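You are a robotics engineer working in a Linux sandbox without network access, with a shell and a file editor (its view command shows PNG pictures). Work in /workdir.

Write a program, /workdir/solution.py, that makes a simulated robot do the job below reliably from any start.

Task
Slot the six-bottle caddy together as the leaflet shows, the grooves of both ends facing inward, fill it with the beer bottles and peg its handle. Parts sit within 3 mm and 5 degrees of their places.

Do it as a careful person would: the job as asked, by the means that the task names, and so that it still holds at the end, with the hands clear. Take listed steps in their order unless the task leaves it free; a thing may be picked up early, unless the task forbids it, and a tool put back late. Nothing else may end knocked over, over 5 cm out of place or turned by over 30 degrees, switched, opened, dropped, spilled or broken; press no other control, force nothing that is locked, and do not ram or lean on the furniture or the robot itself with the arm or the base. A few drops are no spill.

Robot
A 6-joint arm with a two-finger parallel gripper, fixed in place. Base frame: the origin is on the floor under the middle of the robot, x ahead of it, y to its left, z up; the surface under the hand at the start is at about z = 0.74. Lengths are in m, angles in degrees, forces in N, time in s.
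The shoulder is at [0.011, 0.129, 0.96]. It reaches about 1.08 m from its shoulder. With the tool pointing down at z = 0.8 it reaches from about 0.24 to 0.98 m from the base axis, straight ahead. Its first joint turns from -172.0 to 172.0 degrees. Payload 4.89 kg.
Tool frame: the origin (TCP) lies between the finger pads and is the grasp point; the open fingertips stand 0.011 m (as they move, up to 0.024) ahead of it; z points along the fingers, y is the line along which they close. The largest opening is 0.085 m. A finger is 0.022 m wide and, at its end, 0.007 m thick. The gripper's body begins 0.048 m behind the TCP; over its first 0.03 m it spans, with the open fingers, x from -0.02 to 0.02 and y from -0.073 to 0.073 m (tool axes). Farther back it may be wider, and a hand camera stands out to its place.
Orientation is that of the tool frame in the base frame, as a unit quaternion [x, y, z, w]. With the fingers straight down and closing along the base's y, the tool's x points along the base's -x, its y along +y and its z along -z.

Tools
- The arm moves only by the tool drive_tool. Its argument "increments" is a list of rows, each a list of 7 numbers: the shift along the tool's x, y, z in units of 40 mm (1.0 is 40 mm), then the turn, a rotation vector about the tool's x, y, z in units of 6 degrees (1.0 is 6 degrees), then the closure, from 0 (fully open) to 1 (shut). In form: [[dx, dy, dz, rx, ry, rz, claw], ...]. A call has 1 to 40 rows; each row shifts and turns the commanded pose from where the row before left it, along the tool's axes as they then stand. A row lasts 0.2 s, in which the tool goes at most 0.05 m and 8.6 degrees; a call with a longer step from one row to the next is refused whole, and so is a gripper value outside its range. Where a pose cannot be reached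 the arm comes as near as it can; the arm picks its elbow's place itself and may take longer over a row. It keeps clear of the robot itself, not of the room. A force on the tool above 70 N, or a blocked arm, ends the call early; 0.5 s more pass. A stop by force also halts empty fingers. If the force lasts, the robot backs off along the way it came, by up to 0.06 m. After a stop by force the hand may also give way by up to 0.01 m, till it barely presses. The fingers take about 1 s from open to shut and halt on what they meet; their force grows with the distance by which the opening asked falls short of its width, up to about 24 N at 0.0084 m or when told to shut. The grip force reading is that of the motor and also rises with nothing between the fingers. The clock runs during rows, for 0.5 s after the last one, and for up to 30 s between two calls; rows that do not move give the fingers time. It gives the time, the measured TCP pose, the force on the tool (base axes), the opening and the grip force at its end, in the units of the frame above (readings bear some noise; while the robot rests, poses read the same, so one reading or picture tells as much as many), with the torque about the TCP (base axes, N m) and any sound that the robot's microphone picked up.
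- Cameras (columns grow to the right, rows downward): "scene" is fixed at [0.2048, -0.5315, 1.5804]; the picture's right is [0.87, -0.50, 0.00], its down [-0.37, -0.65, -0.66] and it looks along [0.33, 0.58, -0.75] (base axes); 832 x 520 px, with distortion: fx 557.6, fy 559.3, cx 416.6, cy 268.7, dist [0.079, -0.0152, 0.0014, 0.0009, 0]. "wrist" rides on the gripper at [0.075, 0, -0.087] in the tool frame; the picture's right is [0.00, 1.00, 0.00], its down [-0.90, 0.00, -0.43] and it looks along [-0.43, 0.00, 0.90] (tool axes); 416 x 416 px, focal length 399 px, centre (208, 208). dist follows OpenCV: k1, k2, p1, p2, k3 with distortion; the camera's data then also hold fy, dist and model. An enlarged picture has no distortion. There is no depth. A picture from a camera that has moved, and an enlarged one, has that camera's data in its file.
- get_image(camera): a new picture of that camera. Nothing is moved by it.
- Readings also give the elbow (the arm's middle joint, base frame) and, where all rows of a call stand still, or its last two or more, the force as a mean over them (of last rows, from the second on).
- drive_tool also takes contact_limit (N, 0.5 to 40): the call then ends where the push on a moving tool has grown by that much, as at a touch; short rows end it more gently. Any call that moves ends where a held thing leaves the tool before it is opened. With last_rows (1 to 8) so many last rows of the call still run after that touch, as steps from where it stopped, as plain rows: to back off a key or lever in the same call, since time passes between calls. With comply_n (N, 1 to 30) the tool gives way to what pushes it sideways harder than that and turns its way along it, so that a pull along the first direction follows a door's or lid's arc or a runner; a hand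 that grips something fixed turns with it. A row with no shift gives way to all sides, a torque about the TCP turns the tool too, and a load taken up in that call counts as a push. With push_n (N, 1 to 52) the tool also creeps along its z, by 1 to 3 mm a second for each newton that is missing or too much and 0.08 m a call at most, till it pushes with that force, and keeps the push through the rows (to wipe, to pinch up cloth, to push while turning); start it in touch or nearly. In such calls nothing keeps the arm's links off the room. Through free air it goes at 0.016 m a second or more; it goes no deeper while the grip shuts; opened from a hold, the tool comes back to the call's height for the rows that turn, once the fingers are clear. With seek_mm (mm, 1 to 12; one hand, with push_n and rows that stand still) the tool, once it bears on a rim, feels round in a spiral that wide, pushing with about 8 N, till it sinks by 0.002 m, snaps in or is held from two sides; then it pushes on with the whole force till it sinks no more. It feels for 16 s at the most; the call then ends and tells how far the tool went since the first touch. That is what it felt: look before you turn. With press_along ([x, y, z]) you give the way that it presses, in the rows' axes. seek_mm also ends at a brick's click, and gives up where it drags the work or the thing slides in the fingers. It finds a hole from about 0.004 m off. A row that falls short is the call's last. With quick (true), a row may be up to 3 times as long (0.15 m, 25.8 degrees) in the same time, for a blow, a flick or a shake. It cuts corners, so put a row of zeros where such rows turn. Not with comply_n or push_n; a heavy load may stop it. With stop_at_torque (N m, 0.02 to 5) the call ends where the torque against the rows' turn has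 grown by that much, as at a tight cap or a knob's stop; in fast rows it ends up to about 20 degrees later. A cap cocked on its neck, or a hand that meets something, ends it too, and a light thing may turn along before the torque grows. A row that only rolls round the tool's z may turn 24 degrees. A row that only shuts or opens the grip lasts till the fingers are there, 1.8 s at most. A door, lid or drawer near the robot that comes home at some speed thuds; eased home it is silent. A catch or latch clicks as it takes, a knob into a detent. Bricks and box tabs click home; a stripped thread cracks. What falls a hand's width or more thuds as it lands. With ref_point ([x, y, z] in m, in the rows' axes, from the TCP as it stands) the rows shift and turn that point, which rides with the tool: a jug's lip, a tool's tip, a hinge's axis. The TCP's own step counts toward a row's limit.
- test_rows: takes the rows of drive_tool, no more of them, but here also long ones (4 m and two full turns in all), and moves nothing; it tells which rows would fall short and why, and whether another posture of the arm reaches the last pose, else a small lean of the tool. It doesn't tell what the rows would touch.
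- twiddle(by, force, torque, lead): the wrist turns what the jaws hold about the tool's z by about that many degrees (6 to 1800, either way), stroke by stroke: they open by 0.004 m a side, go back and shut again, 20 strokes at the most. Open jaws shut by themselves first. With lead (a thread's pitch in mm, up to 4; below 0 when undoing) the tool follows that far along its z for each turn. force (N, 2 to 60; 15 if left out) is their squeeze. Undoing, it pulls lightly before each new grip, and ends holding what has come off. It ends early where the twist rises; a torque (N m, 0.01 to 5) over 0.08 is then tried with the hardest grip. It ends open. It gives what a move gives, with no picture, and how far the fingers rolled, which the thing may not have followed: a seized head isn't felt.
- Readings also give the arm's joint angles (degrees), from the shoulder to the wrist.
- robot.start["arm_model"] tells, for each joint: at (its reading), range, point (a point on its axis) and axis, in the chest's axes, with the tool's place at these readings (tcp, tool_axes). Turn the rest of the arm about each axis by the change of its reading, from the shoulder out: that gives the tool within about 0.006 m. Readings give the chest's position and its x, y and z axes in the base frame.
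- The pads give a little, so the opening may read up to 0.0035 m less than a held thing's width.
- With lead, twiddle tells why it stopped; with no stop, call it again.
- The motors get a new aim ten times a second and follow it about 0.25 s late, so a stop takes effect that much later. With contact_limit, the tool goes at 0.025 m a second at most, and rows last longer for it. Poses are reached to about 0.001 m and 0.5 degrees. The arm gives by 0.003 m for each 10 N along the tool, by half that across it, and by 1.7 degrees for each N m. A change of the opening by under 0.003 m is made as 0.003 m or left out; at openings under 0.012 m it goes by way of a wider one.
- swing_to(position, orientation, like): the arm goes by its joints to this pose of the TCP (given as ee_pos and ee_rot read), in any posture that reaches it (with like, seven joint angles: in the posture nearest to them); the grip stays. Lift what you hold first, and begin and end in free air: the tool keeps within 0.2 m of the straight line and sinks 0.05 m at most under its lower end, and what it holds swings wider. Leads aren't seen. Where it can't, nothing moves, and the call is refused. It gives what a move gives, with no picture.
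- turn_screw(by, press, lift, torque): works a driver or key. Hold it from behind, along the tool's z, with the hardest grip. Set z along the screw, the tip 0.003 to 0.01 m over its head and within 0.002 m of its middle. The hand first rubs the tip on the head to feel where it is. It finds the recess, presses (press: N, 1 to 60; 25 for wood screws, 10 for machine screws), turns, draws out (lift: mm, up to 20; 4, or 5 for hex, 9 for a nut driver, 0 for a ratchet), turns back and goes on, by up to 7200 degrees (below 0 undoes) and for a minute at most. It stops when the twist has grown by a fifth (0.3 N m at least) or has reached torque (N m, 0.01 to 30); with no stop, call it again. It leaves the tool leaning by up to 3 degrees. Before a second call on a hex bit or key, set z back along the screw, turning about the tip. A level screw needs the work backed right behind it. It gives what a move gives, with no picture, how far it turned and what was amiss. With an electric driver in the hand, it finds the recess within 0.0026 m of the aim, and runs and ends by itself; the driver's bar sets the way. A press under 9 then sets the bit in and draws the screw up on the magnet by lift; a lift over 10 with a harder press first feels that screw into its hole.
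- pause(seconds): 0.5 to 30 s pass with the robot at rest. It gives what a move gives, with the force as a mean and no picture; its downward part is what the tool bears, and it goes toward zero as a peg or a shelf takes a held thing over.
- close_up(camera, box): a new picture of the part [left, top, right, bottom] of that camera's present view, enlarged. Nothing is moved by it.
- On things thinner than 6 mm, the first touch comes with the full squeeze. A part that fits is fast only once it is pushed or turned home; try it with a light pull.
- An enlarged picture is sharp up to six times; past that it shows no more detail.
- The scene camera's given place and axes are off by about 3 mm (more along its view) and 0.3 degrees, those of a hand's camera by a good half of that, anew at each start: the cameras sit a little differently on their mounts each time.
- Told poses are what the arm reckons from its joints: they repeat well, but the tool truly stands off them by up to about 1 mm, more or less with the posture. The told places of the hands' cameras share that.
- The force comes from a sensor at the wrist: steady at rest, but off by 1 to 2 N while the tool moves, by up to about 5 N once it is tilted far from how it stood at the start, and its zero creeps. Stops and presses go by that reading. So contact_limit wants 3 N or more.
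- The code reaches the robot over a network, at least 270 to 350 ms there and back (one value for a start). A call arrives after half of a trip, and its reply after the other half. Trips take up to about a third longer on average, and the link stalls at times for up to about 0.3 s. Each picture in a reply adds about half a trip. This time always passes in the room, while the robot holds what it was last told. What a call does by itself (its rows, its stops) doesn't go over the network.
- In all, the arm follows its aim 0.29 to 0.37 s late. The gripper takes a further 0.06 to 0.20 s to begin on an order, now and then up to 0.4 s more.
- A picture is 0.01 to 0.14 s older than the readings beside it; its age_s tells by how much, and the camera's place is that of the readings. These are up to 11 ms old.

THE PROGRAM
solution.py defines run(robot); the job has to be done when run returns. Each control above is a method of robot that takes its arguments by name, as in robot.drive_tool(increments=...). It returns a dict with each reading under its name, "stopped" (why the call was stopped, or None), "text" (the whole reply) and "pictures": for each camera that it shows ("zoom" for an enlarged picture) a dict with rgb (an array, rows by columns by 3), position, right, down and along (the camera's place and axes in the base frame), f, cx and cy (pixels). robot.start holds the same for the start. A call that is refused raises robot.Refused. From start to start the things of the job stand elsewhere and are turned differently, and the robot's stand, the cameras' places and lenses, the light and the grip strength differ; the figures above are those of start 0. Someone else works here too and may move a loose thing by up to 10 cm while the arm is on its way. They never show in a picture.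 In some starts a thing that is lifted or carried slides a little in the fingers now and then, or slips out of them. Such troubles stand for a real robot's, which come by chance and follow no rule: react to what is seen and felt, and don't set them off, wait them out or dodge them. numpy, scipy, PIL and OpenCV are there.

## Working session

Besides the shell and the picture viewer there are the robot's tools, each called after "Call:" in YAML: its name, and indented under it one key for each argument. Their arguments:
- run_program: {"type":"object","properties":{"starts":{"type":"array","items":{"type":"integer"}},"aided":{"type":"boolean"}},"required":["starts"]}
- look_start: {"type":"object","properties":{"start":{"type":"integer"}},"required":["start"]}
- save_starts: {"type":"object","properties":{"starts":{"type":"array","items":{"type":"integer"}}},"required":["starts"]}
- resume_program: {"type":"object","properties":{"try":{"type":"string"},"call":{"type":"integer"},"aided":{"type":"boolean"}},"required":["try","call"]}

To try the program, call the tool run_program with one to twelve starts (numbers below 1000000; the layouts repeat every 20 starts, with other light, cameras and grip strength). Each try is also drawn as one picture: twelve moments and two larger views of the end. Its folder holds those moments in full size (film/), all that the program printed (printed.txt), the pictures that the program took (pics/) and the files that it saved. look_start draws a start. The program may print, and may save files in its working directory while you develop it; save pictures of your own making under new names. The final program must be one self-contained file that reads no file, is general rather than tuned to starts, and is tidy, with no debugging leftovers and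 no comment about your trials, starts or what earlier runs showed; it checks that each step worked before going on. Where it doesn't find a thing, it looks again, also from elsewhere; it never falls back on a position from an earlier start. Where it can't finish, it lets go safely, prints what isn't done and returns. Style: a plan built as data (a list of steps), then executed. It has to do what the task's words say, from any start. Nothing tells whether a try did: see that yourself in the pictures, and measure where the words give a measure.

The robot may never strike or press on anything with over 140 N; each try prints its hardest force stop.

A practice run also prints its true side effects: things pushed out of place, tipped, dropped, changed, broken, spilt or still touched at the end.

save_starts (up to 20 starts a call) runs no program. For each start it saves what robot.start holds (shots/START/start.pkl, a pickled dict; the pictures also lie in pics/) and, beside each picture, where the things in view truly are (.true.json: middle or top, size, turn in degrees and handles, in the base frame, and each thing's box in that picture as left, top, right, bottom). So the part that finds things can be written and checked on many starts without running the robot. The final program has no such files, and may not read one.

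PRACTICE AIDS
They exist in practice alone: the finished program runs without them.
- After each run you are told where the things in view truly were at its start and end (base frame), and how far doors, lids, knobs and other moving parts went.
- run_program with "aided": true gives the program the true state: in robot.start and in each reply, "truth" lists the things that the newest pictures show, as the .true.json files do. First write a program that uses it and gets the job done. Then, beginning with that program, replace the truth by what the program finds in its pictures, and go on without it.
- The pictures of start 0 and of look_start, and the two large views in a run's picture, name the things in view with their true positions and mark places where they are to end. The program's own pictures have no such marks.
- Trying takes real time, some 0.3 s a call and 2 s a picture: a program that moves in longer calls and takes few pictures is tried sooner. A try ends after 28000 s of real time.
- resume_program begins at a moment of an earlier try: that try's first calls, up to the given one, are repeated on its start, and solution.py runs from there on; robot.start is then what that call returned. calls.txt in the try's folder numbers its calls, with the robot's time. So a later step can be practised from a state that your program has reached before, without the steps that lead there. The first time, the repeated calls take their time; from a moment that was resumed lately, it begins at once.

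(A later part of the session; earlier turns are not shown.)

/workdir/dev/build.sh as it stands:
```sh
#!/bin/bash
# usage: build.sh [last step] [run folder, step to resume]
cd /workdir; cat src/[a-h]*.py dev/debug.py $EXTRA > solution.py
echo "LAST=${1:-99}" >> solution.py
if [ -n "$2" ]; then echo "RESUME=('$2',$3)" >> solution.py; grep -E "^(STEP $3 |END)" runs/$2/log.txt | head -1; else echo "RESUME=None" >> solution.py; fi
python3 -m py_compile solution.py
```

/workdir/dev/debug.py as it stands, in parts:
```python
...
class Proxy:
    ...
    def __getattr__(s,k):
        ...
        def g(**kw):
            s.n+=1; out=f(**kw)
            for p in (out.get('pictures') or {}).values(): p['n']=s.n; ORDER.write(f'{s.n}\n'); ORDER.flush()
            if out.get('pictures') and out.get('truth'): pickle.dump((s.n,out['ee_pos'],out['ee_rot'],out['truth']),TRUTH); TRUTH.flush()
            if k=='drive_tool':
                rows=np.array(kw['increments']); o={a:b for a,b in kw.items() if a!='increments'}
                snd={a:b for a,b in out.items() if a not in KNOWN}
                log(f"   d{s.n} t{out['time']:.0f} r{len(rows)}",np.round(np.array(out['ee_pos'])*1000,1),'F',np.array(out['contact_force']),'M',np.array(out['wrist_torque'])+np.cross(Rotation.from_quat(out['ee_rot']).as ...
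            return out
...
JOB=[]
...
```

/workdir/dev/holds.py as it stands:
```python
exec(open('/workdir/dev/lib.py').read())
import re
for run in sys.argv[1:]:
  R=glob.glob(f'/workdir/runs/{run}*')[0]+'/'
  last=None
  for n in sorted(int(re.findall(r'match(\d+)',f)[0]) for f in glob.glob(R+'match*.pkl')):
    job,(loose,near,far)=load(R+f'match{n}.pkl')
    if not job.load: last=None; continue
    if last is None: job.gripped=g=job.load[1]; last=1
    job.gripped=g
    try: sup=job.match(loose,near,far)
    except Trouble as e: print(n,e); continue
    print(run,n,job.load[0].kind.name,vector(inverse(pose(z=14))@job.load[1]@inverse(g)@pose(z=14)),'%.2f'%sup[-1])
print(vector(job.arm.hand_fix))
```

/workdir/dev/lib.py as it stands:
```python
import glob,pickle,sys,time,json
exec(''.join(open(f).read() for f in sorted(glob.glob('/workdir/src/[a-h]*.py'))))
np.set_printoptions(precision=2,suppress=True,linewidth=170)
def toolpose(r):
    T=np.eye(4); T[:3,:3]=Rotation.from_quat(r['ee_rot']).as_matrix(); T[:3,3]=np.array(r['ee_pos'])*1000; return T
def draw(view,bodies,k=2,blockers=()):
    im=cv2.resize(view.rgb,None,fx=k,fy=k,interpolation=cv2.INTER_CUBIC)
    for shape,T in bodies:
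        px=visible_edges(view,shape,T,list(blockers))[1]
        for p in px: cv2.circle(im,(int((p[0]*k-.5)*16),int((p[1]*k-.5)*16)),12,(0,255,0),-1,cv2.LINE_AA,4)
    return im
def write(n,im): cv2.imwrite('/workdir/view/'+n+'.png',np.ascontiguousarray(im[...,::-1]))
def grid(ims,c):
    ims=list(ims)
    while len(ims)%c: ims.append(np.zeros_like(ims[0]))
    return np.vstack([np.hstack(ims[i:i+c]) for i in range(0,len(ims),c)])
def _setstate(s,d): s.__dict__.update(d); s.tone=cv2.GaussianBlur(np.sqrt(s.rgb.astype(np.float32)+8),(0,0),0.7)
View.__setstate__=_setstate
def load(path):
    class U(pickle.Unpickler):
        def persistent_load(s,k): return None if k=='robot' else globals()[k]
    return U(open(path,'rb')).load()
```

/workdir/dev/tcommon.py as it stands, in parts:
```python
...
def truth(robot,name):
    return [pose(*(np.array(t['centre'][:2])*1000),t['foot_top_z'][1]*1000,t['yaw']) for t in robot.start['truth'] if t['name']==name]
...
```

Call:
run_program:
  starts: [21,22,23,24,25,26,27,28,29,30,31,32]
  aided: true

```text
start 21: the program ran to its end; ended at 4 s after 2 calls; force stops 0; side effects: none; picture: runs/023_start21/film.png
truly, at the start (base frame, m): caddy floor middle [0.765, 0.198, 0.749], turned -171.0 degrees; caddy end middle [0.782, 0.608, 0.854], turned -90.0 degrees; handle peg middle [0.672, -0.032, 0.766], turned 90.0 degrees; caddy end middle [0.782, -0.236, 0.854], turned 90.0 degrees; handle peg middle [0.772, -0.032, 0.766], turned 90.0 degrees; maple slat middle [0.764, 0.524, 0.765], turned 0.0 degrees; maple slat middle [0.764, 0.422, 0.765], turned 0.0 degrees; red slat middle [0.764, 0.558, 0.765], turned 0.0 degrees; red slat middle [0.764, 0.456, 0.765], turned 0.0 degrees; maple slat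 middle [0.764, 0.388, 0.765], turned 0.0 degrees; maple slat middle [0.764, 0.49, 0.765], turned 0.0 degrees; long divider middle [0.585, 0.49, 0.784], turned -90.0 degrees; short divider middle [0.629, 0.563, 0.781], turned -90.0 degrees; short divider middle [0.629, 0.417, 0.781], turned -90.0 degrees; small beer bottle middle [0.622, -0.092, 0.837], turned -150.0 degrees; small beer bottle middle [0.722, -0.092, 0.837], turned -125.0 degrees
truly, at the end (base frame, m): caddy floor middle [0.765, 0.198, 0.749], turned -171.0 degrees; caddy end middle [0.782, 0.608, 0.854], turned -90.0 degrees; handle peg middle [0.672, -0.032, 0.766], turned 90.0 degrees; caddy end middle [0.782, -0.236, 0.854], turned 90.0 degrees; handle peg middle [0.772, -0.032, 0.766], turned 90.0 degrees; maple slat middle [0.764, 0.524, 0.765], turned 0.0 degrees; maple slat middle [0.764, 0.422, 0.765], turned 0.0 degrees; red slat middle [0.764, 0.558, 0.765], turned 0.0 degrees; red slat middle [0.764, 0.456, 0.765], turned 0.0 degrees; maple slat middle [0.764, 0.388, 0.765], turned 0.0 degrees; maple slat middle [0.764, 0.49, 0.765], turned 0.0 degrees; long divider middle [0.585, 0.49, 0.784], turned -90.0 degrees; short divider middle [0.629, 0.563, 0.781], turned -90.0 degrees; short divider middle [0.629, 0.417, 0.781], turned -90.0 degrees; small beer bottle middle [0.622, -0.092, 0.837], turned -150.0 degrees; small beer bottle middle [0.722, -0.092, 0.837], turned -125.0 degrees
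step 0 find the parts KeyError('ee_pos')

start 22: the program ran to its end; ended at 4 s after 2 calls; force stops 0; side effects: none; picture: runs/023_start22/film.png
truly, at the start (base frame, m): caddy floor middle [0.706, 0.08, 0.749], turned -87.0 degrees; caddy end middle [0.688, 0.504, 0.854], turned -96.0 degrees; handle peg middle [0.551, -0.148, 0.766], turned 92.0 degrees; caddy end middle [0.668, -0.348, 0.854], turned 92.0 degrees; handle peg middle [0.65, -0.145, 0.766], turned 92.0 degrees; maple slat middle [0.661, 0.423, 0.765], turned -6.0 degrees; maple slat middle [0.65, 0.321, 0.765], turned -6.0 degrees; red slat middle [0.665, 0.456, 0.765], turned -6.0 degrees; red slat middle [0.653, 0.355, 0.765], turned -6.0 degrees; maple slat middle [0.646, 0.287, 0.765], turned -6.0 degrees; maple slat middle [0.657, 0.389, 0.765], turned -6.0 degrees; long divider middle [0.479, 0.409, 0.784], turned -96.0 degrees; short divider middle [0.531, 0.476, 0.781], turned -96.0 degrees; short divider middle [0.515, 0.331, 0.781], turned -96.0 degrees; small beer bottle middle [0.503, -0.21, 0.837], turned -148.0 degrees; small beer bottle middle [0.603, -0.207, 0.837], turned -123.0 degrees
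truly, at the end (base frame, m): caddy floor middle [0.706, 0.08, 0.749], turned -87.0 degrees; caddy end middle [0.688, 0.504, 0.854], turned -96.0 degrees; handle peg middle [0.551, -0.148, 0.766], turned 92.0 degrees; caddy end middle [0.668, -0.348, 0.854], turned 92.0 degrees; handle peg middle [0.65, -0.145, 0.766], turned 92.0 degrees; maple slat middle [0.661, 0.423, 0.765], turned -6.0 degrees; maple slat middle [0.65, 0.321, 0.765], turned -6.0 degrees; red slat middle [0.665, 0.456, 0.765], turned -6.0 degrees; red slat middle [0.653, 0.355, 0.765], turned -6.0 degrees; maple slat middle [0.646, 0.287, 0.765], turned -6.0 degrees; maple slat middle [0.657, 0.389, 0.765], turned -6.0 degrees; long divider middle [0.479, 0.409, 0.784], turned -96.0 degrees; short divider middle [0.531, 0.476, 0.781], turned -96.0 degrees; short divider middle [0.515, 0.331, 0.781], turned -96.0 degrees; small beer bottle middle [0.503, -0.21, 0.837], turned -148.0 degrees; small beer bottle middle [0.603, -0.207, 0.837], turned -123.0 degrees
step 0 find the parts KeyError('ee_pos')

start 23: the program ran to its end; ended at 5 s after 2 calls; force stops 0; side effects: none; picture: runs/023_start23/film.png
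truly, at the start (base frame, m): caddy floor middle [0.653, 0.07, 0.749], turned -164.0 degrees; caddy end middle [0.704, 0.507, 0.854], turned -94.0 degrees; handle peg middle [0.572, -0.14, 0.766], turned 92.0 degrees; caddy end middle [0.688, -0.341, 0.854], turned 92.0 degrees; handle peg middle [0.672, -0.137, 0.766], turned 92.0 degrees; maple slat middle [0.68, 0.424, 0.765], turned -4.0 degrees; maple slat middle [0.673, 0.323, 0.765], turned -4.0 degrees; red slat middle [0.683, 0.458, 0.765], turned -4.0 degrees; red slat middle [0.675, 0.356, 0.765], turned -4.0 degrees; maple slat middle [0.671, 0.289, 0.765], turned -4.0 degrees; maple slat middle [0.678, 0.39, 0.765], turned -4.0 degrees; long divider middle [0.499, 0.403, 0.784], turned -94.0 degrees; short divider middle [0.549, 0.473, 0.781], turned -94.0 degrees; short divider middle [0.538, 0.327, 0.781], turned -94.0 degrees; small beer bottle middle [0.523, -0.201, 0.837], turned -148.0 degrees; small beer bottle middle [0.623, -0.198, 0.837], turned -123.0 degrees
truly, at the end (base frame, m): caddy floor middle [0.653, 0.07, 0.749], turned -164.0 degrees; caddy end middle [0.704, 0.507, 0.854], turned -94.0 degrees; handle peg middle [0.572, -0.14, 0.766], turned 92.0 degrees; caddy end middle [0.688, -0.341, 0.854], turned 92.0 degrees; handle peg middle [0.672, -0.137, 0.766], turned 92.0 degrees; maple slat middle [0.68, 0.424, 0.765], turned -4.0 degrees; maple slat middle [0.673, 0.323, 0.765], turned -4.0 degrees; red slat middle [0.683, 0.458, 0.765], turned -4.0 degrees; red slat middle [0.675, 0.356, 0.765], turned -4.0 degrees; maple slat middle [0.671, 0.289, 0.765], turned -4.0 degrees; maple slat middle [0.678, 0.39, 0.765], turned -4.0 degrees; long divider middle [0.499, 0.403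, 0.784], turned -94.0 degrees; short divider middle [0.549, 0.473, 0.781], turned -94.0 degrees; short divider middle [0.538, 0.327, 0.781], turned -94.0 degrees; small beer bottle middle [0.523, -0.201, 0.837], turned -148.0 degrees; small beer bottle middle [0.623, -0.198, 0.837], turned -123.0 degrees
step 0 find the parts KeyError('ee_pos')

start 24: the program ran to its end; ended at 4 s after 2 calls; force stops 0; side effects: none; picture: runs/023_start24/film.png
truly, at the start (base frame, m): caddy floor middle [0.748, 0.14, 0.749], turned -88.0 degrees; caddy end middle [0.773, 0.559, 0.854], turned -91.0 degrees; handle peg middle [0.61, -0.356, 0.746], turned 178.0 degrees; caddy end middle [0.776, -0.299, 0.854], turned 87.0 degrees; handle peg middle [0.776, -0.095, 0.766], turned 87.0 degrees; maple slat middle [0.754, 0.475, 0.765], turned -1.0 degrees; maple slat middle [0.753, 0.373, 0.765], turned -1.0 degrees; red slat middle [0.755, 0.509, 0.765], turned -1.0 degrees; red slat middle [0.753, 0.407, 0.765], turned -1.0 degrees; maple slat middle [0.752, 0.339, 0.765], turned -1.0 degrees; maple slat middle [0.754, 0.441, 0.765], turned -1.0 degrees; long divider middle [0.575, 0.444, 0.784], turned -91.0 degrees; short divider middle [0.62, 0.516, 0.781], turned -91.0 degrees; short divider middle [0.618, 0.37, 0.781], turned -91.0 degrees; small beer bottle middle [0.623, -0.147, 0.837], turned -153.0 degrees; small beer bottle middle [0.723, -0.152, 0.837], turned -128.0 degrees
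truly, at the end (base frame, m): caddy floor middle [0.748, 0.14, 0.749], turned -88.0 degrees; caddy end middle [0.773, 0.559, 0.854], turned -91.0 degrees; handle peg middle [0.61, -0.356, 0.746], turned 178.0 degrees; caddy end middle [0.776, -0.299, 0.854], turned 87.0 degrees; handle peg middle [0.776, -0.095, 0.766], turned 87.0 degrees; maple slat middle [0.754, 0.475, 0.765], turned -1.0 degrees; maple slat middle [0.753, 0.373, 0.765], turned -1.0 degrees; red slat middle [0.755, 0.509, 0.765], turned -1.0 degrees; red slat middle [0.753, 0.407, 0.765], turned -1.0 degrees; maple slat middle [0.752, 0.339, 0.765], turned -1.0 degrees; maple slat middle [0.754, 0.441, 0.765], turned -1.0 degrees; long divider middle [0.575, 0.444, 0.784], turned -91.0 degrees; short divider middle [0.62, 0.516, 0.781], turned -91.0 degrees; short divider middle [0.618, 0.37, 0.781], turned -91.0 degrees; small beer bottle middle [0.623, -0.147, 0.837], turned -153.0 degrees; small beer bottle middle [0.723, -0.152, 0.837], turned -128.0 degrees
step 0 find the parts KeyError('ee_pos')

start 25: the program ran to its end; ended at 5 s after 2 calls; force stops 0; side effects: none; picture: runs/023_start25/film.png
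truly, at the start (base frame, m): caddy floor middle [0.758, 0.101, 0.749], turned 2.0 degrees; caddy end middle [0.82, 0.503, 0.854], turned -95.0 degrees; handle peg middle [0.631, -0.149, 0.766], turned 96.0 degrees; caddy end middle [0.762, -0.34, 0.854], turned 96.0 degrees; handle peg middle [0.884, -0.269, 0.762], turned 107.0 degrees; maple slat middle [0.794, 0.421, 0.765], turned -5.0 degrees; maple slat middle [0.785, 0.319, 0.765], turned -5.0 degrees; red slat middle [0.797, 0.454, 0.765], turned -5.0 degrees; red slat middle [0.788, 0.353, 0.765], turned -5.0 degrees; maple slat middle [0.781, 0.285, 0.765], turned -5.0 degrees; maple slat middle [0.791, 0.387, 0.765], turned -5.0 degrees; long divider middle [0.613, 0.403, 0.784], turned -95.0 degrees; short divider middle [0.663, 0.472, 0.781], turned -95.0 degrees; short divider middle [0.65, 0.326, 0.781], turned -95.0 degrees; small beer bottle middle [0.588, -0.214, 0.837], turned -144.0 degrees; small beer bottle middle [0.687, -0.203, 0.837], turned -119.0 degrees
truly, at the end (base frame, m): caddy floor middle [0.758, 0.101, 0.749], turned 2.0 degrees; caddy end middle [0.82, 0.503, 0.854], turned -95.0 degrees; handle peg middle [0.631, -0.149, 0.766], turned 96.0 degrees; caddy end middle [0.762, -0.34, 0.854], turned 96.0 degrees; handle peg middle [0.884, -0.269, 0.762], turned 107.0 degrees; maple slat middle [0.794, 0.421, 0.765], turned -5.0 degrees; maple slat middle [0.785, 0.319, 0.765], turned -5.0 degrees; red slat middle [0.797, 0.454, 0.765], turned -5.0 degrees; red slat middle [0.788, 0.353, 0.765], turned -5.0 degrees; maple slat middle [0.781, 0.285, 0.765], turned -5.0 degrees; maple slat middle [0.791, 0.387, 0.765], turned -5.0 degrees; long divider middle [0.613, 0.403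, 0.784], turned -95.0 degrees; short divider middle [0.663, 0.472, 0.781], turned -95.0 degrees; short divider middle [0.65, 0.326, 0.781], turned -95.0 degrees; small beer bottle middle [0.588, -0.214, 0.837], turned -144.0 degrees; small beer bottle middle [0.687, -0.203, 0.837], turned -119.0 degrees
step 0 find the parts KeyError('ee_pos')

start 26: the program ran to its end; ended at 5 s after 2 calls; force stops 0; side effects: none; picture: runs/023_start26/film.png
truly, at the start (base frame, m): caddy floor middle [0.612, 0.131, 0.749], turned -92.0 degrees; caddy end middle [0.661, 0.553, 0.854], turned -94.0 degrees; handle peg middle [0.522, -0.082, 0.766], turned 90.0 degrees; caddy end middle [0.632, -0.286, 0.854], turned 90.0 degrees; maple slat middle [0.638, 0.47, 0.765], turned -4.0 degrees; maple slat middle [0.631, 0.368, 0.765], turned -4.0 degrees; red slat middle [0.64, 0.504, 0.765], turned -4.0 degrees; red slat middle [0.633, 0.402, 0.765], turned -4.0 degrees; maple slat middle [0.629, 0.334, 0.765], turned -4.0 degrees; maple slat middle [0.635, 0.436, 0.765], turned -4.0 degrees; long divider middle [0.457, 0.447, 0.784], turned -94.0 degrees; short divider middle [0.505, 0.517, 0.781], turned -94.0 degrees; short divider middle [0.496, 0.371, 0.781], turned -94.0 degrees; small beer bottle middle [0.472, -0.142, 0.837], turned -150.0 degrees; small beer bottle middle [0.572, -0.142, 0.837], turned -125.0 degrees; small beer bottle middle [0.672, -0.142, 0.837], turned -100.0 degrees
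truly, at the end (base frame, m): caddy floor middle [0.612, 0.131, 0.749], turned -92.0 degrees; caddy end middle [0.661, 0.553, 0.854], turned -94.0 degrees; handle peg middle [0.522, -0.082, 0.766], turned 90.0 degrees; caddy end middle [0.632, -0.286, 0.854], turned 90.0 degrees; handle peg middle [0.474, -0.314, 0.762], turned -68.0 degrees; maple slat middle [0.638, 0.47, 0.765], turned -4.0 degrees; maple slat middle [0.631, 0.368, 0.765], turned -4.0 degrees; red slat middle [0.64, 0.504, 0.765], turned -4.0 degrees; red slat middle [0.633, 0.402, 0.765], turned -4.0 degrees; maple slat middle [0.629, 0.334, 0.765], turned -4.0 degrees; maple slat middle [0.635, 0.436, 0.765], turned -4.0 degrees; long divider middle [0.457, 0.447, 0.784], turned -94.0 degrees; short divider middle [0.505, 0.517, 0.781], turned -94.0 degrees; short divider middle [0.496, 0.371, 0.781], turned -94.0 degrees; small beer bottle middle [0.472, -0.142, 0.837], turned -150.0 degrees; small beer bottle middle [0.572, -0.142, 0.837], turned -125.0 degrees
step 0 find the parts KeyError('ee_pos')

start 27: the program ran to its end; ended at 6 s after 2 calls; force stops 0; side effects: none; picture: runs/023_start27/film.png
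truly, at the start (base frame, m): caddy floor middle [0.642, 0.181, 0.749], turned -99.0 degrees; caddy end middle [0.711, 0.601, 0.854], turned -95.0 degrees; handle peg middle [0.563, -0.045, 0.766], turned 90.0 degrees; caddy end middle [0.672, -0.249, 0.854], turned 90.0 degrees; handle peg middle [0.663, -0.045, 0.766], turned 90.0 degrees; maple slat middle [0.685, 0.519, 0.765], turned -5.0 degrees; maple slat middle [0.676, 0.418, 0.765], turned -5.0 degrees; red slat middle [0.688, 0.553, 0.765], turned -5.0 degrees; red slat middle [0.679, 0.451, 0.765], turned -5.0 degrees; maple slat middle [0.673, 0.384, 0.765], turned -5.0 degrees; maple slat middle [0.682, 0.485, 0.765], turned -5.0 degrees; long divider middle [0.504, 0.501, 0.784], turned -95.0 degrees; short divider middle [0.554, 0.57, 0.781], turned -95.0 degrees; short divider middle [0.541, 0.425, 0.781], turned -95.0 degrees; small beer bottle middle [0.513, -0.104, 0.837], turned -150.0 degrees; small beer bottle middle [0.613, -0.105, 0.837], turned -125.0 degrees
truly, at the end (base frame, m): caddy floor middle [0.642, 0.181, 0.749], turned -99.0 degrees; caddy end middle [0.711, 0.601, 0.854], turned -95.0 degrees; handle peg middle [0.563, -0.045, 0.766], turned 90.0 degrees; caddy end middle [0.672, -0.249, 0.854], turned 90.0 degrees; handle peg middle [0.663, -0.045, 0.766], turned 90.0 degrees; maple slat middle [0.685, 0.519, 0.765], turned -5.0 degrees; maple slat middle [0.676, 0.418, 0.765], turned -5.0 degrees; red slat middle [0.688, 0.553, 0.765], turned -5.0 degrees; red slat middle [0.679, 0.451, 0.765], turned -5.0 degrees; maple slat middle [0.673, 0.384, 0.765], turned -5.0 degrees; maple slat middle [0.682, 0.485, 0.765], turned -5.0 degrees; long divider middle [0.504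, 0.501, 0.784], turned -95.0 degrees; short divider middle [0.554, 0.57, 0.781], turned -95.0 degrees; short divider middle [0.541, 0.425, 0.781], turned -95.0 degrees; small beer bottle middle [0.513, -0.104, 0.837], turned -150.0 degrees; small beer bottle middle [0.613, -0.105, 0.837], turned -125.0 degrees
step 0 find the parts KeyError('ee_pos')

start 28: the program ran to its end; ended at 4 s after 2 calls; force stops 0; side effects: none; picture: runs/023_start28/film.png
truly, at the start (base frame, m): caddy floor middle [0.705, 0.06, 0.749], turned -169.0 degrees; caddy end middle [0.742, 0.513, 0.854], turned -88.0 degrees; handle peg middle [0.637, -0.141, 0.766], turned 90.0 degrees; caddy end middle [0.745, -0.346, 0.854], turned 90.0 degrees; handle peg middle [0.737, -0.142, 0.766], turned 90.0 degrees; maple slat middle [0.727, 0.429, 0.765], turned 2.0 degrees; maple slat middle [0.731, 0.327, 0.765], turned 2.0 degrees; red slat middle [0.726, 0.463, 0.765], turned 2.0 degrees; red slat middle [0.73, 0.361, 0.765], turned 2.0 degrees; maple slat middle [0.732, 0.293, 0.765], turned 2.0 degrees; maple slat middle [0.728, 0.395, 0.765], turned 2.0 degrees; long divider middle [0.549, 0.388, 0.784], turned -88.0 degrees; short divider middle [0.59, 0.462, 0.781], turned -88.0 degrees; short divider middle [0.596, 0.317, 0.781], turned -88.0 degrees; small beer bottle middle [0.587, -0.201, 0.837], turned -150.0 degrees; small beer bottle middle [0.687, -0.202, 0.837], turned -125.0 degrees
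truly, at the end (base frame, m): caddy floor middle [0.705, 0.06, 0.749], turned -169.0 degrees; caddy end middle [0.742, 0.513, 0.854], turned -88.0 degrees; handle peg middle [0.637, -0.141, 0.766], turned 90.0 degrees; caddy end middle [0.745, -0.346, 0.854], turned 90.0 degrees; handle peg middle [0.737, -0.142, 0.766], turned 90.0 degrees; maple slat middle [0.727, 0.429, 0.765], turned 2.0 degrees; maple slat middle [0.731, 0.327, 0.765], turned 2.0 degrees; red slat middle [0.726, 0.463, 0.765], turned 2.0 degrees; red slat middle [0.73, 0.361, 0.765], turned 2.0 degrees; maple slat middle [0.732, 0.293, 0.765], turned 2.0 degrees; maple slat middle [0.728, 0.395, 0.765], turned 2.0 degrees; long divider middle [0.549, 0.388, 0.784], turned -88.0 degrees; short divider middle [0.59, 0.462, 0.781], turned -88.0 degrees; short divider middle [0.596, 0.317, 0.781], turned -88.0 degrees; small beer bottle middle [0.587, -0.201, 0.837], turned -150.0 degrees; small beer bottle middle [0.687, -0.202, 0.837], turned -125.0 degrees
step 0 find the parts KeyError('ee_pos')

start 29: the program ran to its end; ended at 5 s after 2 calls; force stops 0; side effects: none; picture: runs/023_start29/film.png
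truly, at the start (base frame, m): caddy floor middle [0.738, 0.189, 0.749], turned -92.0 degrees; caddy end middle [0.782, 0.608, 0.854], turned -90.0 degrees; handle peg middle [0.639, -0.036, 0.766], turned 91.0 degrees; caddy end middle [0.753, -0.238, 0.854], turned 91.0 degrees; handle peg middle [0.739, -0.035, 0.766], turned 91.0 degrees; maple slat middle [0.764, 0.524, 0.765], turned 0.0 degrees; maple slat middle [0.764, 0.422, 0.765], turned 0.0 degrees; red slat middle [0.764, 0.558, 0.765], turned 0.0 degrees; red slat middle [0.764, 0.456, 0.765], turned 0.0 degrees; maple slat middle [0.764, 0.388, 0.765], turned 0.0 degrees; maple slat middle [0.764, 0.49, 0.765], turned 0.0 degrees; long divider middle [0.585, 0.49, 0.784], turned -90.0 degrees; short divider middle [0.629, 0.563, 0.781], turned -90.0 degrees; short divider middle [0.629, 0.417, 0.781], turned -90.0 degrees; small beer bottle middle [0.59, -0.097, 0.837], turned -149.0 degrees; small beer bottle middle [0.69, -0.095, 0.837], turned -124.0 degrees
truly, at the end (base frame, m): caddy floor middle [0.738, 0.189, 0.749], turned -92.0 degrees; caddy end middle [0.782, 0.608, 0.854], turned -90.0 degrees; handle peg middle [0.639, -0.036, 0.766], turned 91.0 degrees; caddy end middle [0.753, -0.238, 0.854], turned 91.0 degrees; handle peg middle [0.739, -0.035, 0.766], turned 91.0 degrees; maple slat middle [0.764, 0.524, 0.765], turned 0.0 degrees; maple slat middle [0.764, 0.422, 0.765], turned 0.0 degrees; red slat middle [0.764, 0.558, 0.765], turned 0.0 degrees; red slat middle [0.764, 0.456, 0.765], turned 0.0 degrees; maple slat middle [0.764, 0.388, 0.765], turned 0.0 degrees; maple slat middle [0.764, 0.49, 0.765], turned 0.0 degrees; long divider middle [0.585, 0.49, 0.784],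 turned -90.0 degrees; short divider middle [0.629, 0.563, 0.781], turned -90.0 degrees; short divider middle [0.629, 0.417, 0.781], turned -90.0 degrees; small beer bottle middle [0.59, -0.097, 0.837], turned -149.0 degrees; small beer bottle middle [0.69, -0.095, 0.837], turned -124.0 degrees
step 0 find the parts KeyError('ee_pos')

start 30: the program ran to its end; ended at 4 s after 2 calls; force stops 0; side effects: none; picture: runs/023_start30/film.png
truly, at the start (base frame, m): caddy floor middle [0.75, 0.134, 0.749], turned -98.0 degrees; caddy end middle [0.732, 0.558, 0.854], turned -90.0 degrees; caddy end middle [0.716, -0.297, 0.854], turned 89.0 degrees; handle peg middle [0.709, -0.093, 0.766], turned 89.0 degrees; maple slat middle [0.714, 0.474, 0.765], turned 0.0 degrees; maple slat middle [0.714, 0.372, 0.765], turned 0.0 degrees; red slat middle [0.714, 0.508, 0.765], turned 0.0 degrees; red slat middle [0.714, 0.406, 0.765], turned 0.0 degrees; maple slat middle [0.714, 0.338, 0.765], turned 0.0 degrees; maple slat middle [0.714, 0.44, 0.765], turned 0.0 degrees; long divider middle [0.535, 0.44, 0.784], turned -90.0 degrees; short divider middle [0.579, 0.513, 0.781], turned -90.0 degrees; short divider middle [0.579, 0.367, 0.781], turned -90.0 degrees; small beer bottle middle [0.558, -0.151, 0.837], turned -151.0 degrees; small beer bottle middle [0.658, -0.152, 0.837], turned -126.0 degrees; small beer bottle middle [0.758, -0.153, 0.837], turned -101.0 degrees
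truly, at the end (base frame, m): caddy floor middle [0.75, 0.134, 0.749], turned -98.0 degrees; caddy end middle [0.732, 0.558, 0.854], turned -90.0 degrees; caddy end middle [0.716, -0.297, 0.854], turned 89.0 degrees; handle peg middle [0.709, -0.093, 0.766], turned 89.0 degrees; maple slat middle [0.714, 0.474, 0.765], turned 0.0 degrees; maple slat middle [0.714, 0.372, 0.765], turned 0.0 degrees; red slat middle [0.714, 0.508, 0.765], turned 0.0 degrees; red slat middle [0.714, 0.406, 0.765], turned 0.0 degrees; maple slat middle [0.714, 0.338, 0.765], turned 0.0 degrees; maple slat middle [0.714, 0.44, 0.765], turned 0.0 degrees; long divider middle [0.535, 0.44, 0.784], turned -90.0 degrees; short divider middle [0.579, 0.513, 0.781], turned -90.0 degrees; short divider middle [0.579, 0.367, 0.781], turned -90.0 degrees; small beer bottle middle [0.558, -0.151, 0.837], turned -151.0 degrees; small beer bottle middle [0.658, -0.152, 0.837], turned -126.0 degrees; small beer bottle middle [0.758, -0.153, 0.837], turned -101.0 degrees
step 0 find the parts KeyError('ee_pos')

start 31: the program ran to its end; ended at 4 s after 2 calls; force stops 0; side effects: none; picture: runs/023_start31/film.png
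truly, at the start (base frame, m): caddy floor middle [0.76, 0.034, 0.749], turned -95.0 degrees; caddy end middle [0.782, 0.458, 0.854], turned -90.0 degrees; handle peg middle [0.793, -0.413, 0.762], turned -49.0 degrees; caddy end middle [0.782, -0.386, 0.854], turned 90.0 degrees; handle peg middle [0.596, -0.447, 0.746], turned 8.0 degrees; maple slat middle [0.764, 0.374, 0.765], turned 0.0 degrees; maple slat middle [0.764, 0.272, 0.765], turned 0.0 degrees; red slat middle [0.764, 0.408, 0.765], turned 0.0 degrees; red slat middle [0.764, 0.306, 0.765], turned 0.0 degrees; maple slat middle [0.764, 0.238, 0.765], turned 0.0 degrees; maple slat middle [0.764, 0.34, 0.765], turned 0.0 degrees; long divider middle [0.585, 0.34, 0.784], turned -90.0 degrees; short divider middle [0.629, 0.413, 0.781], turned -90.0 degrees; short divider middle [0.629, 0.267, 0.781], turned -90.0 degrees; small beer bottle middle [0.622, -0.242, 0.837], turned -150.0 degrees; small beer bottle middle [0.722, -0.242, 0.837], turned -125.0 degrees
truly, at the end (base frame, m): caddy floor middle [0.76, 0.034, 0.749], turned -95.0 degrees; caddy end middle [0.782, 0.458, 0.854], turned -90.0 degrees; handle peg middle [0.793, -0.413, 0.762], turned -49.0 degrees; caddy end middle [0.782, -0.386, 0.854], turned 90.0 degrees; handle peg middle [0.596, -0.447, 0.746], turned 8.0 degrees; maple slat middle [0.764, 0.374, 0.765], turned 0.0 degrees; maple slat middle [0.764, 0.272, 0.765], turned 0.0 degrees; red slat middle [0.764, 0.408, 0.765], turned 0.0 degrees; red slat middle [0.764, 0.306, 0.765], turned 0.0 degrees; maple slat middle [0.764, 0.238, 0.765], turned 0.0 degrees; maple slat middle [0.764, 0.34, 0.765], turned 0.0 degrees; long divider middle [0.585, 0.34, 0.784],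 turned -90.0 degrees; short divider middle [0.629, 0.413, 0.781], turned -90.0 degrees; short divider middle [0.629, 0.267, 0.781], turned -90.0 degrees; small beer bottle middle [0.622, -0.242, 0.837], turned -150.0 degrees; small beer bottle middle [0.722, -0.242, 0.837], turned -125.0 degrees
step 0 find the parts KeyError('ee_pos')

start 32: the program ran to its end; ended at 5 s after 2 calls; force stops 0; side effects: none; picture: runs/023_start32/film.png
truly, at the start (base frame, m): caddy floor middle [0.7, 0.037, 0.749], turned -80.0 degrees; caddy end middle [0.732, 0.458, 0.854], turned -90.0 degrees; handle peg middle [0.628, -0.194, 0.766], turned 92.0 degrees; caddy end middle [0.744, -0.395, 0.854], turned 92.0 degrees; handle peg middle [0.728, -0.191, 0.766], turned 92.0 degrees; maple slat middle [0.714, 0.374, 0.765], turned 0.0 degrees; maple slat middle [0.714, 0.272, 0.765], turned 0.0 degrees; red slat middle [0.714, 0.408, 0.765], turned 0.0 degrees; red slat middle [0.714, 0.306, 0.765], turned 0.0 degrees; maple slat middle [0.714, 0.238, 0.765], turned 0.0 degrees; maple slat middle [0.714, 0.34, 0.765], turned 0.0 degrees; long divider middle [0.535, 0.34, 0.784], turned -90.0 degrees; short divider middle [0.579, 0.413, 0.781], turned -90.0 degrees; short divider middle [0.579, 0.267, 0.781], turned -90.0 degrees; small beer bottle middle [0.58, -0.255, 0.837], turned -148.0 degrees; small beer bottle middle [0.68, -0.253, 0.837], turned -123.0 degrees
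truly, at the end (base frame, m): caddy floor middle [0.7, 0.037, 0.749], turned -80.0 degrees; caddy end middle [0.732, 0.458, 0.854], turned -90.0 degrees; handle peg middle [0.628, -0.194, 0.766], turned 92.0 degrees; caddy end middle [0.744, -0.395, 0.854], turned 92.0 degrees; handle peg middle [0.728, -0.191, 0.766], turned 92.0 degrees; maple slat middle [0.714, 0.374, 0.765], turned 0.0 degrees; maple slat middle [0.714, 0.272, 0.765], turned 0.0 degrees; red slat middle [0.714, 0.408, 0.765], turned 0.0 degrees; red slat middle [0.714, 0.306, 0.765], turned 0.0 degrees; maple slat middle [0.714, 0.238, 0.765], turned 0.0 degrees; maple slat middle [0.714, 0.34, 0.765], turned 0.0 degrees; long divider middle [0.535, 0.34, 0.784], turned -90.0 degrees; short divider middle [0.579, 0.413, 0.781], turned -90.0 degrees; short divider middle [0.579, 0.267, 0.781], turned -90.0 degrees; small beer bottle middle [0.58, -0.255, 0.837], turned -148.0 degrees; small beer bottle middle [0.68, -0.253, 0.837], turned -123.0 degrees
step 0 find the parts KeyError('ee_pos')
```

```bash
cd /workdir && python3 - <<'E'
p='dev/debug.py'; s=open(p).read()
s=s.replace("pickle.dump((s.n,out['ee_pos'],out['ee_rot'],out['truth']),TRUTH)","pickle.dump((s.n,JOB[0].arm.pose if JOB else None,out['truth']),TRUTH)")
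open(p,'w').write(s)
E
rm -rf runs/023_* runs/00[1-9]_* runs/01[0-7]_*; dev/build.sh 2
```

```text
(no output)
```

Call:
run_program:
  starts: [22]
  aided: true

```text
start 22: the program ran to its end; ended at 141 s after 49 calls; force stops 0; side effects: none; picture: runs/024_start22/film.png
truly, at the start (base frame, m): caddy floor middle [0.706, 0.08, 0.749], turned -87.0 degrees; caddy end middle [0.688, 0.504, 0.854], turned -96.0 degrees; handle peg middle [0.551, -0.148, 0.766], turned 92.0 degrees; caddy end middle [0.668, -0.348, 0.854], turned 92.0 degrees; handle peg middle [0.65, -0.145, 0.766], turned 92.0 degrees; maple slat middle [0.661, 0.423, 0.765], turned -6.0 degrees; maple slat middle [0.65, 0.321, 0.765], turned -6.0 degrees; red slat middle [0.665, 0.456, 0.765], turned -6.0 degrees; red slat middle [0.653, 0.355, 0.765], turned -6.0 degrees; maple slat middle [0.646, 0.287, 0.765], turned -6.0 degrees; maple slat middle [0.657, 0.389, 0.765], turned -6.0 degrees; long divider middle [0.479, 0.409, 0.784], turned -96.0 degrees; short divider middle [0.531, 0.476, 0.781], turned -96.0 degrees; short divider middle [0.515, 0.331, 0.781], turned -96.0 degrees; small beer bottle middle [0.503, -0.21, 0.837], turned -148.0 degrees; small beer bottle middle [0.603, -0.207, 0.837], turned -123.0 degrees
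truly, at the end (base frame, m): caddy floor middle [0.706, 0.08, 0.749], turned -87.0 degrees; caddy end middle [0.702, 0.182, 0.852], turned -87.0 degrees; handle peg middle [0.551, -0.148, 0.766], turned 92.0 degrees; caddy end middle [0.668, -0.348, 0.854], turned 92.0 degrees; handle peg middle [0.65, -0.145, 0.766], turned 92.0 degrees; maple slat middle [0.661, 0.423, 0.765], turned -6.0 degrees; maple slat middle [0.65, 0.321, 0.765], turned -6.0 degrees; red slat middle [0.665, 0.456, 0.765], turned -6.0 degrees; red slat middle [0.653, 0.355, 0.765], turned -6.0 degrees; maple slat middle [0.646, 0.287, 0.765], turned -6.0 degrees; maple slat middle [0.657, 0.389, 0.765], turned -6.0 degrees; long divider middle [0.479, 0.409, 0.784], turned -96.0 degrees; short divider middle [0.531, 0.476, 0.781], turned -96.0 degrees; short divider middle [0.515, 0.331, 0.781], turned -96.0 degrees; small beer bottle middle [0.503, -0.21, 0.837], turned -148.0 degrees; small beer bottle middle [0.603, -0.207, 0.837], turned -123.0 degrees
```

```bash
cd /workdir && python3 dev/holds.py 024; grep -E "  (fit|feel|placed)" runs/024_start22/log.txt | head -3 | cut -c1-220; grep -E "  (feel|placed)" runs/024_start22/log.txt| cut -c1-150; python3 -c "
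import pickle
f=open('/workdir/runs/024_start22/truth.pkl','rb')
for i in range(14): r=pickle.load(f)
print(r[0],r[2][:2])"; dev/build.sh
```

```text
024 33 end [-0.29  0.59  0.11 -0.05 -0.03  0.08] 0.95
[-0.42  0.92  1.07 -0.11  0.    0.04]
  fit [8, 10, 12, 14, 16, 18, 20, 22] [-0.6  -2.64  0.79  0.01 -0.01 -0.04] [-0.42  0.92  1.07 -0.11  0.    0.04] sup [0.97 0.99 0.99 0.99 0.99 0.99 0.99 0.99] [474 431 458 381 335 372 440 447] 0.6s
  fit [2, 4, 6] [ 1.86 -0.17 -0.    0.    0.   -0.  ] sup [0.6  0.83 0.  ] [498 137   0] 0.1s
  fit [2, 4, 6] [ 1.47 -0.86 -0.01  0.    0.   -0.07] sup [0.   0.48 0.63] [  0 169 420] 0.1s
  feel [] level 15.0 left 6.4 miss [ 0.44  0.57  6.41 -0.05  0.57  6.43] felt [0. 0. 0. 0. 0. 0.]
  placed [-0.24  0.18  0.15 -0.03 -0.   -0.04] floor [705.57  80.56 758.76  -0.    -0.    92.48]
29 [{'name': 'caddy floor', 'centre': [0.706, 0.08, 0.749], 'size': [0.246, 0.17, 0.018], 'yaw': -87.0, 'tilt': 0, 'foot_top_z': [0.74, 0.758]}, {'name': 'caddy end', 'centre': [0.688, 0.504, 0.854], 'size': [0.012, 0.158, 0.218], 'yaw': -96.0, 'tilt': 0, 'foot_top_z': [0.745, 0.963]}]
```

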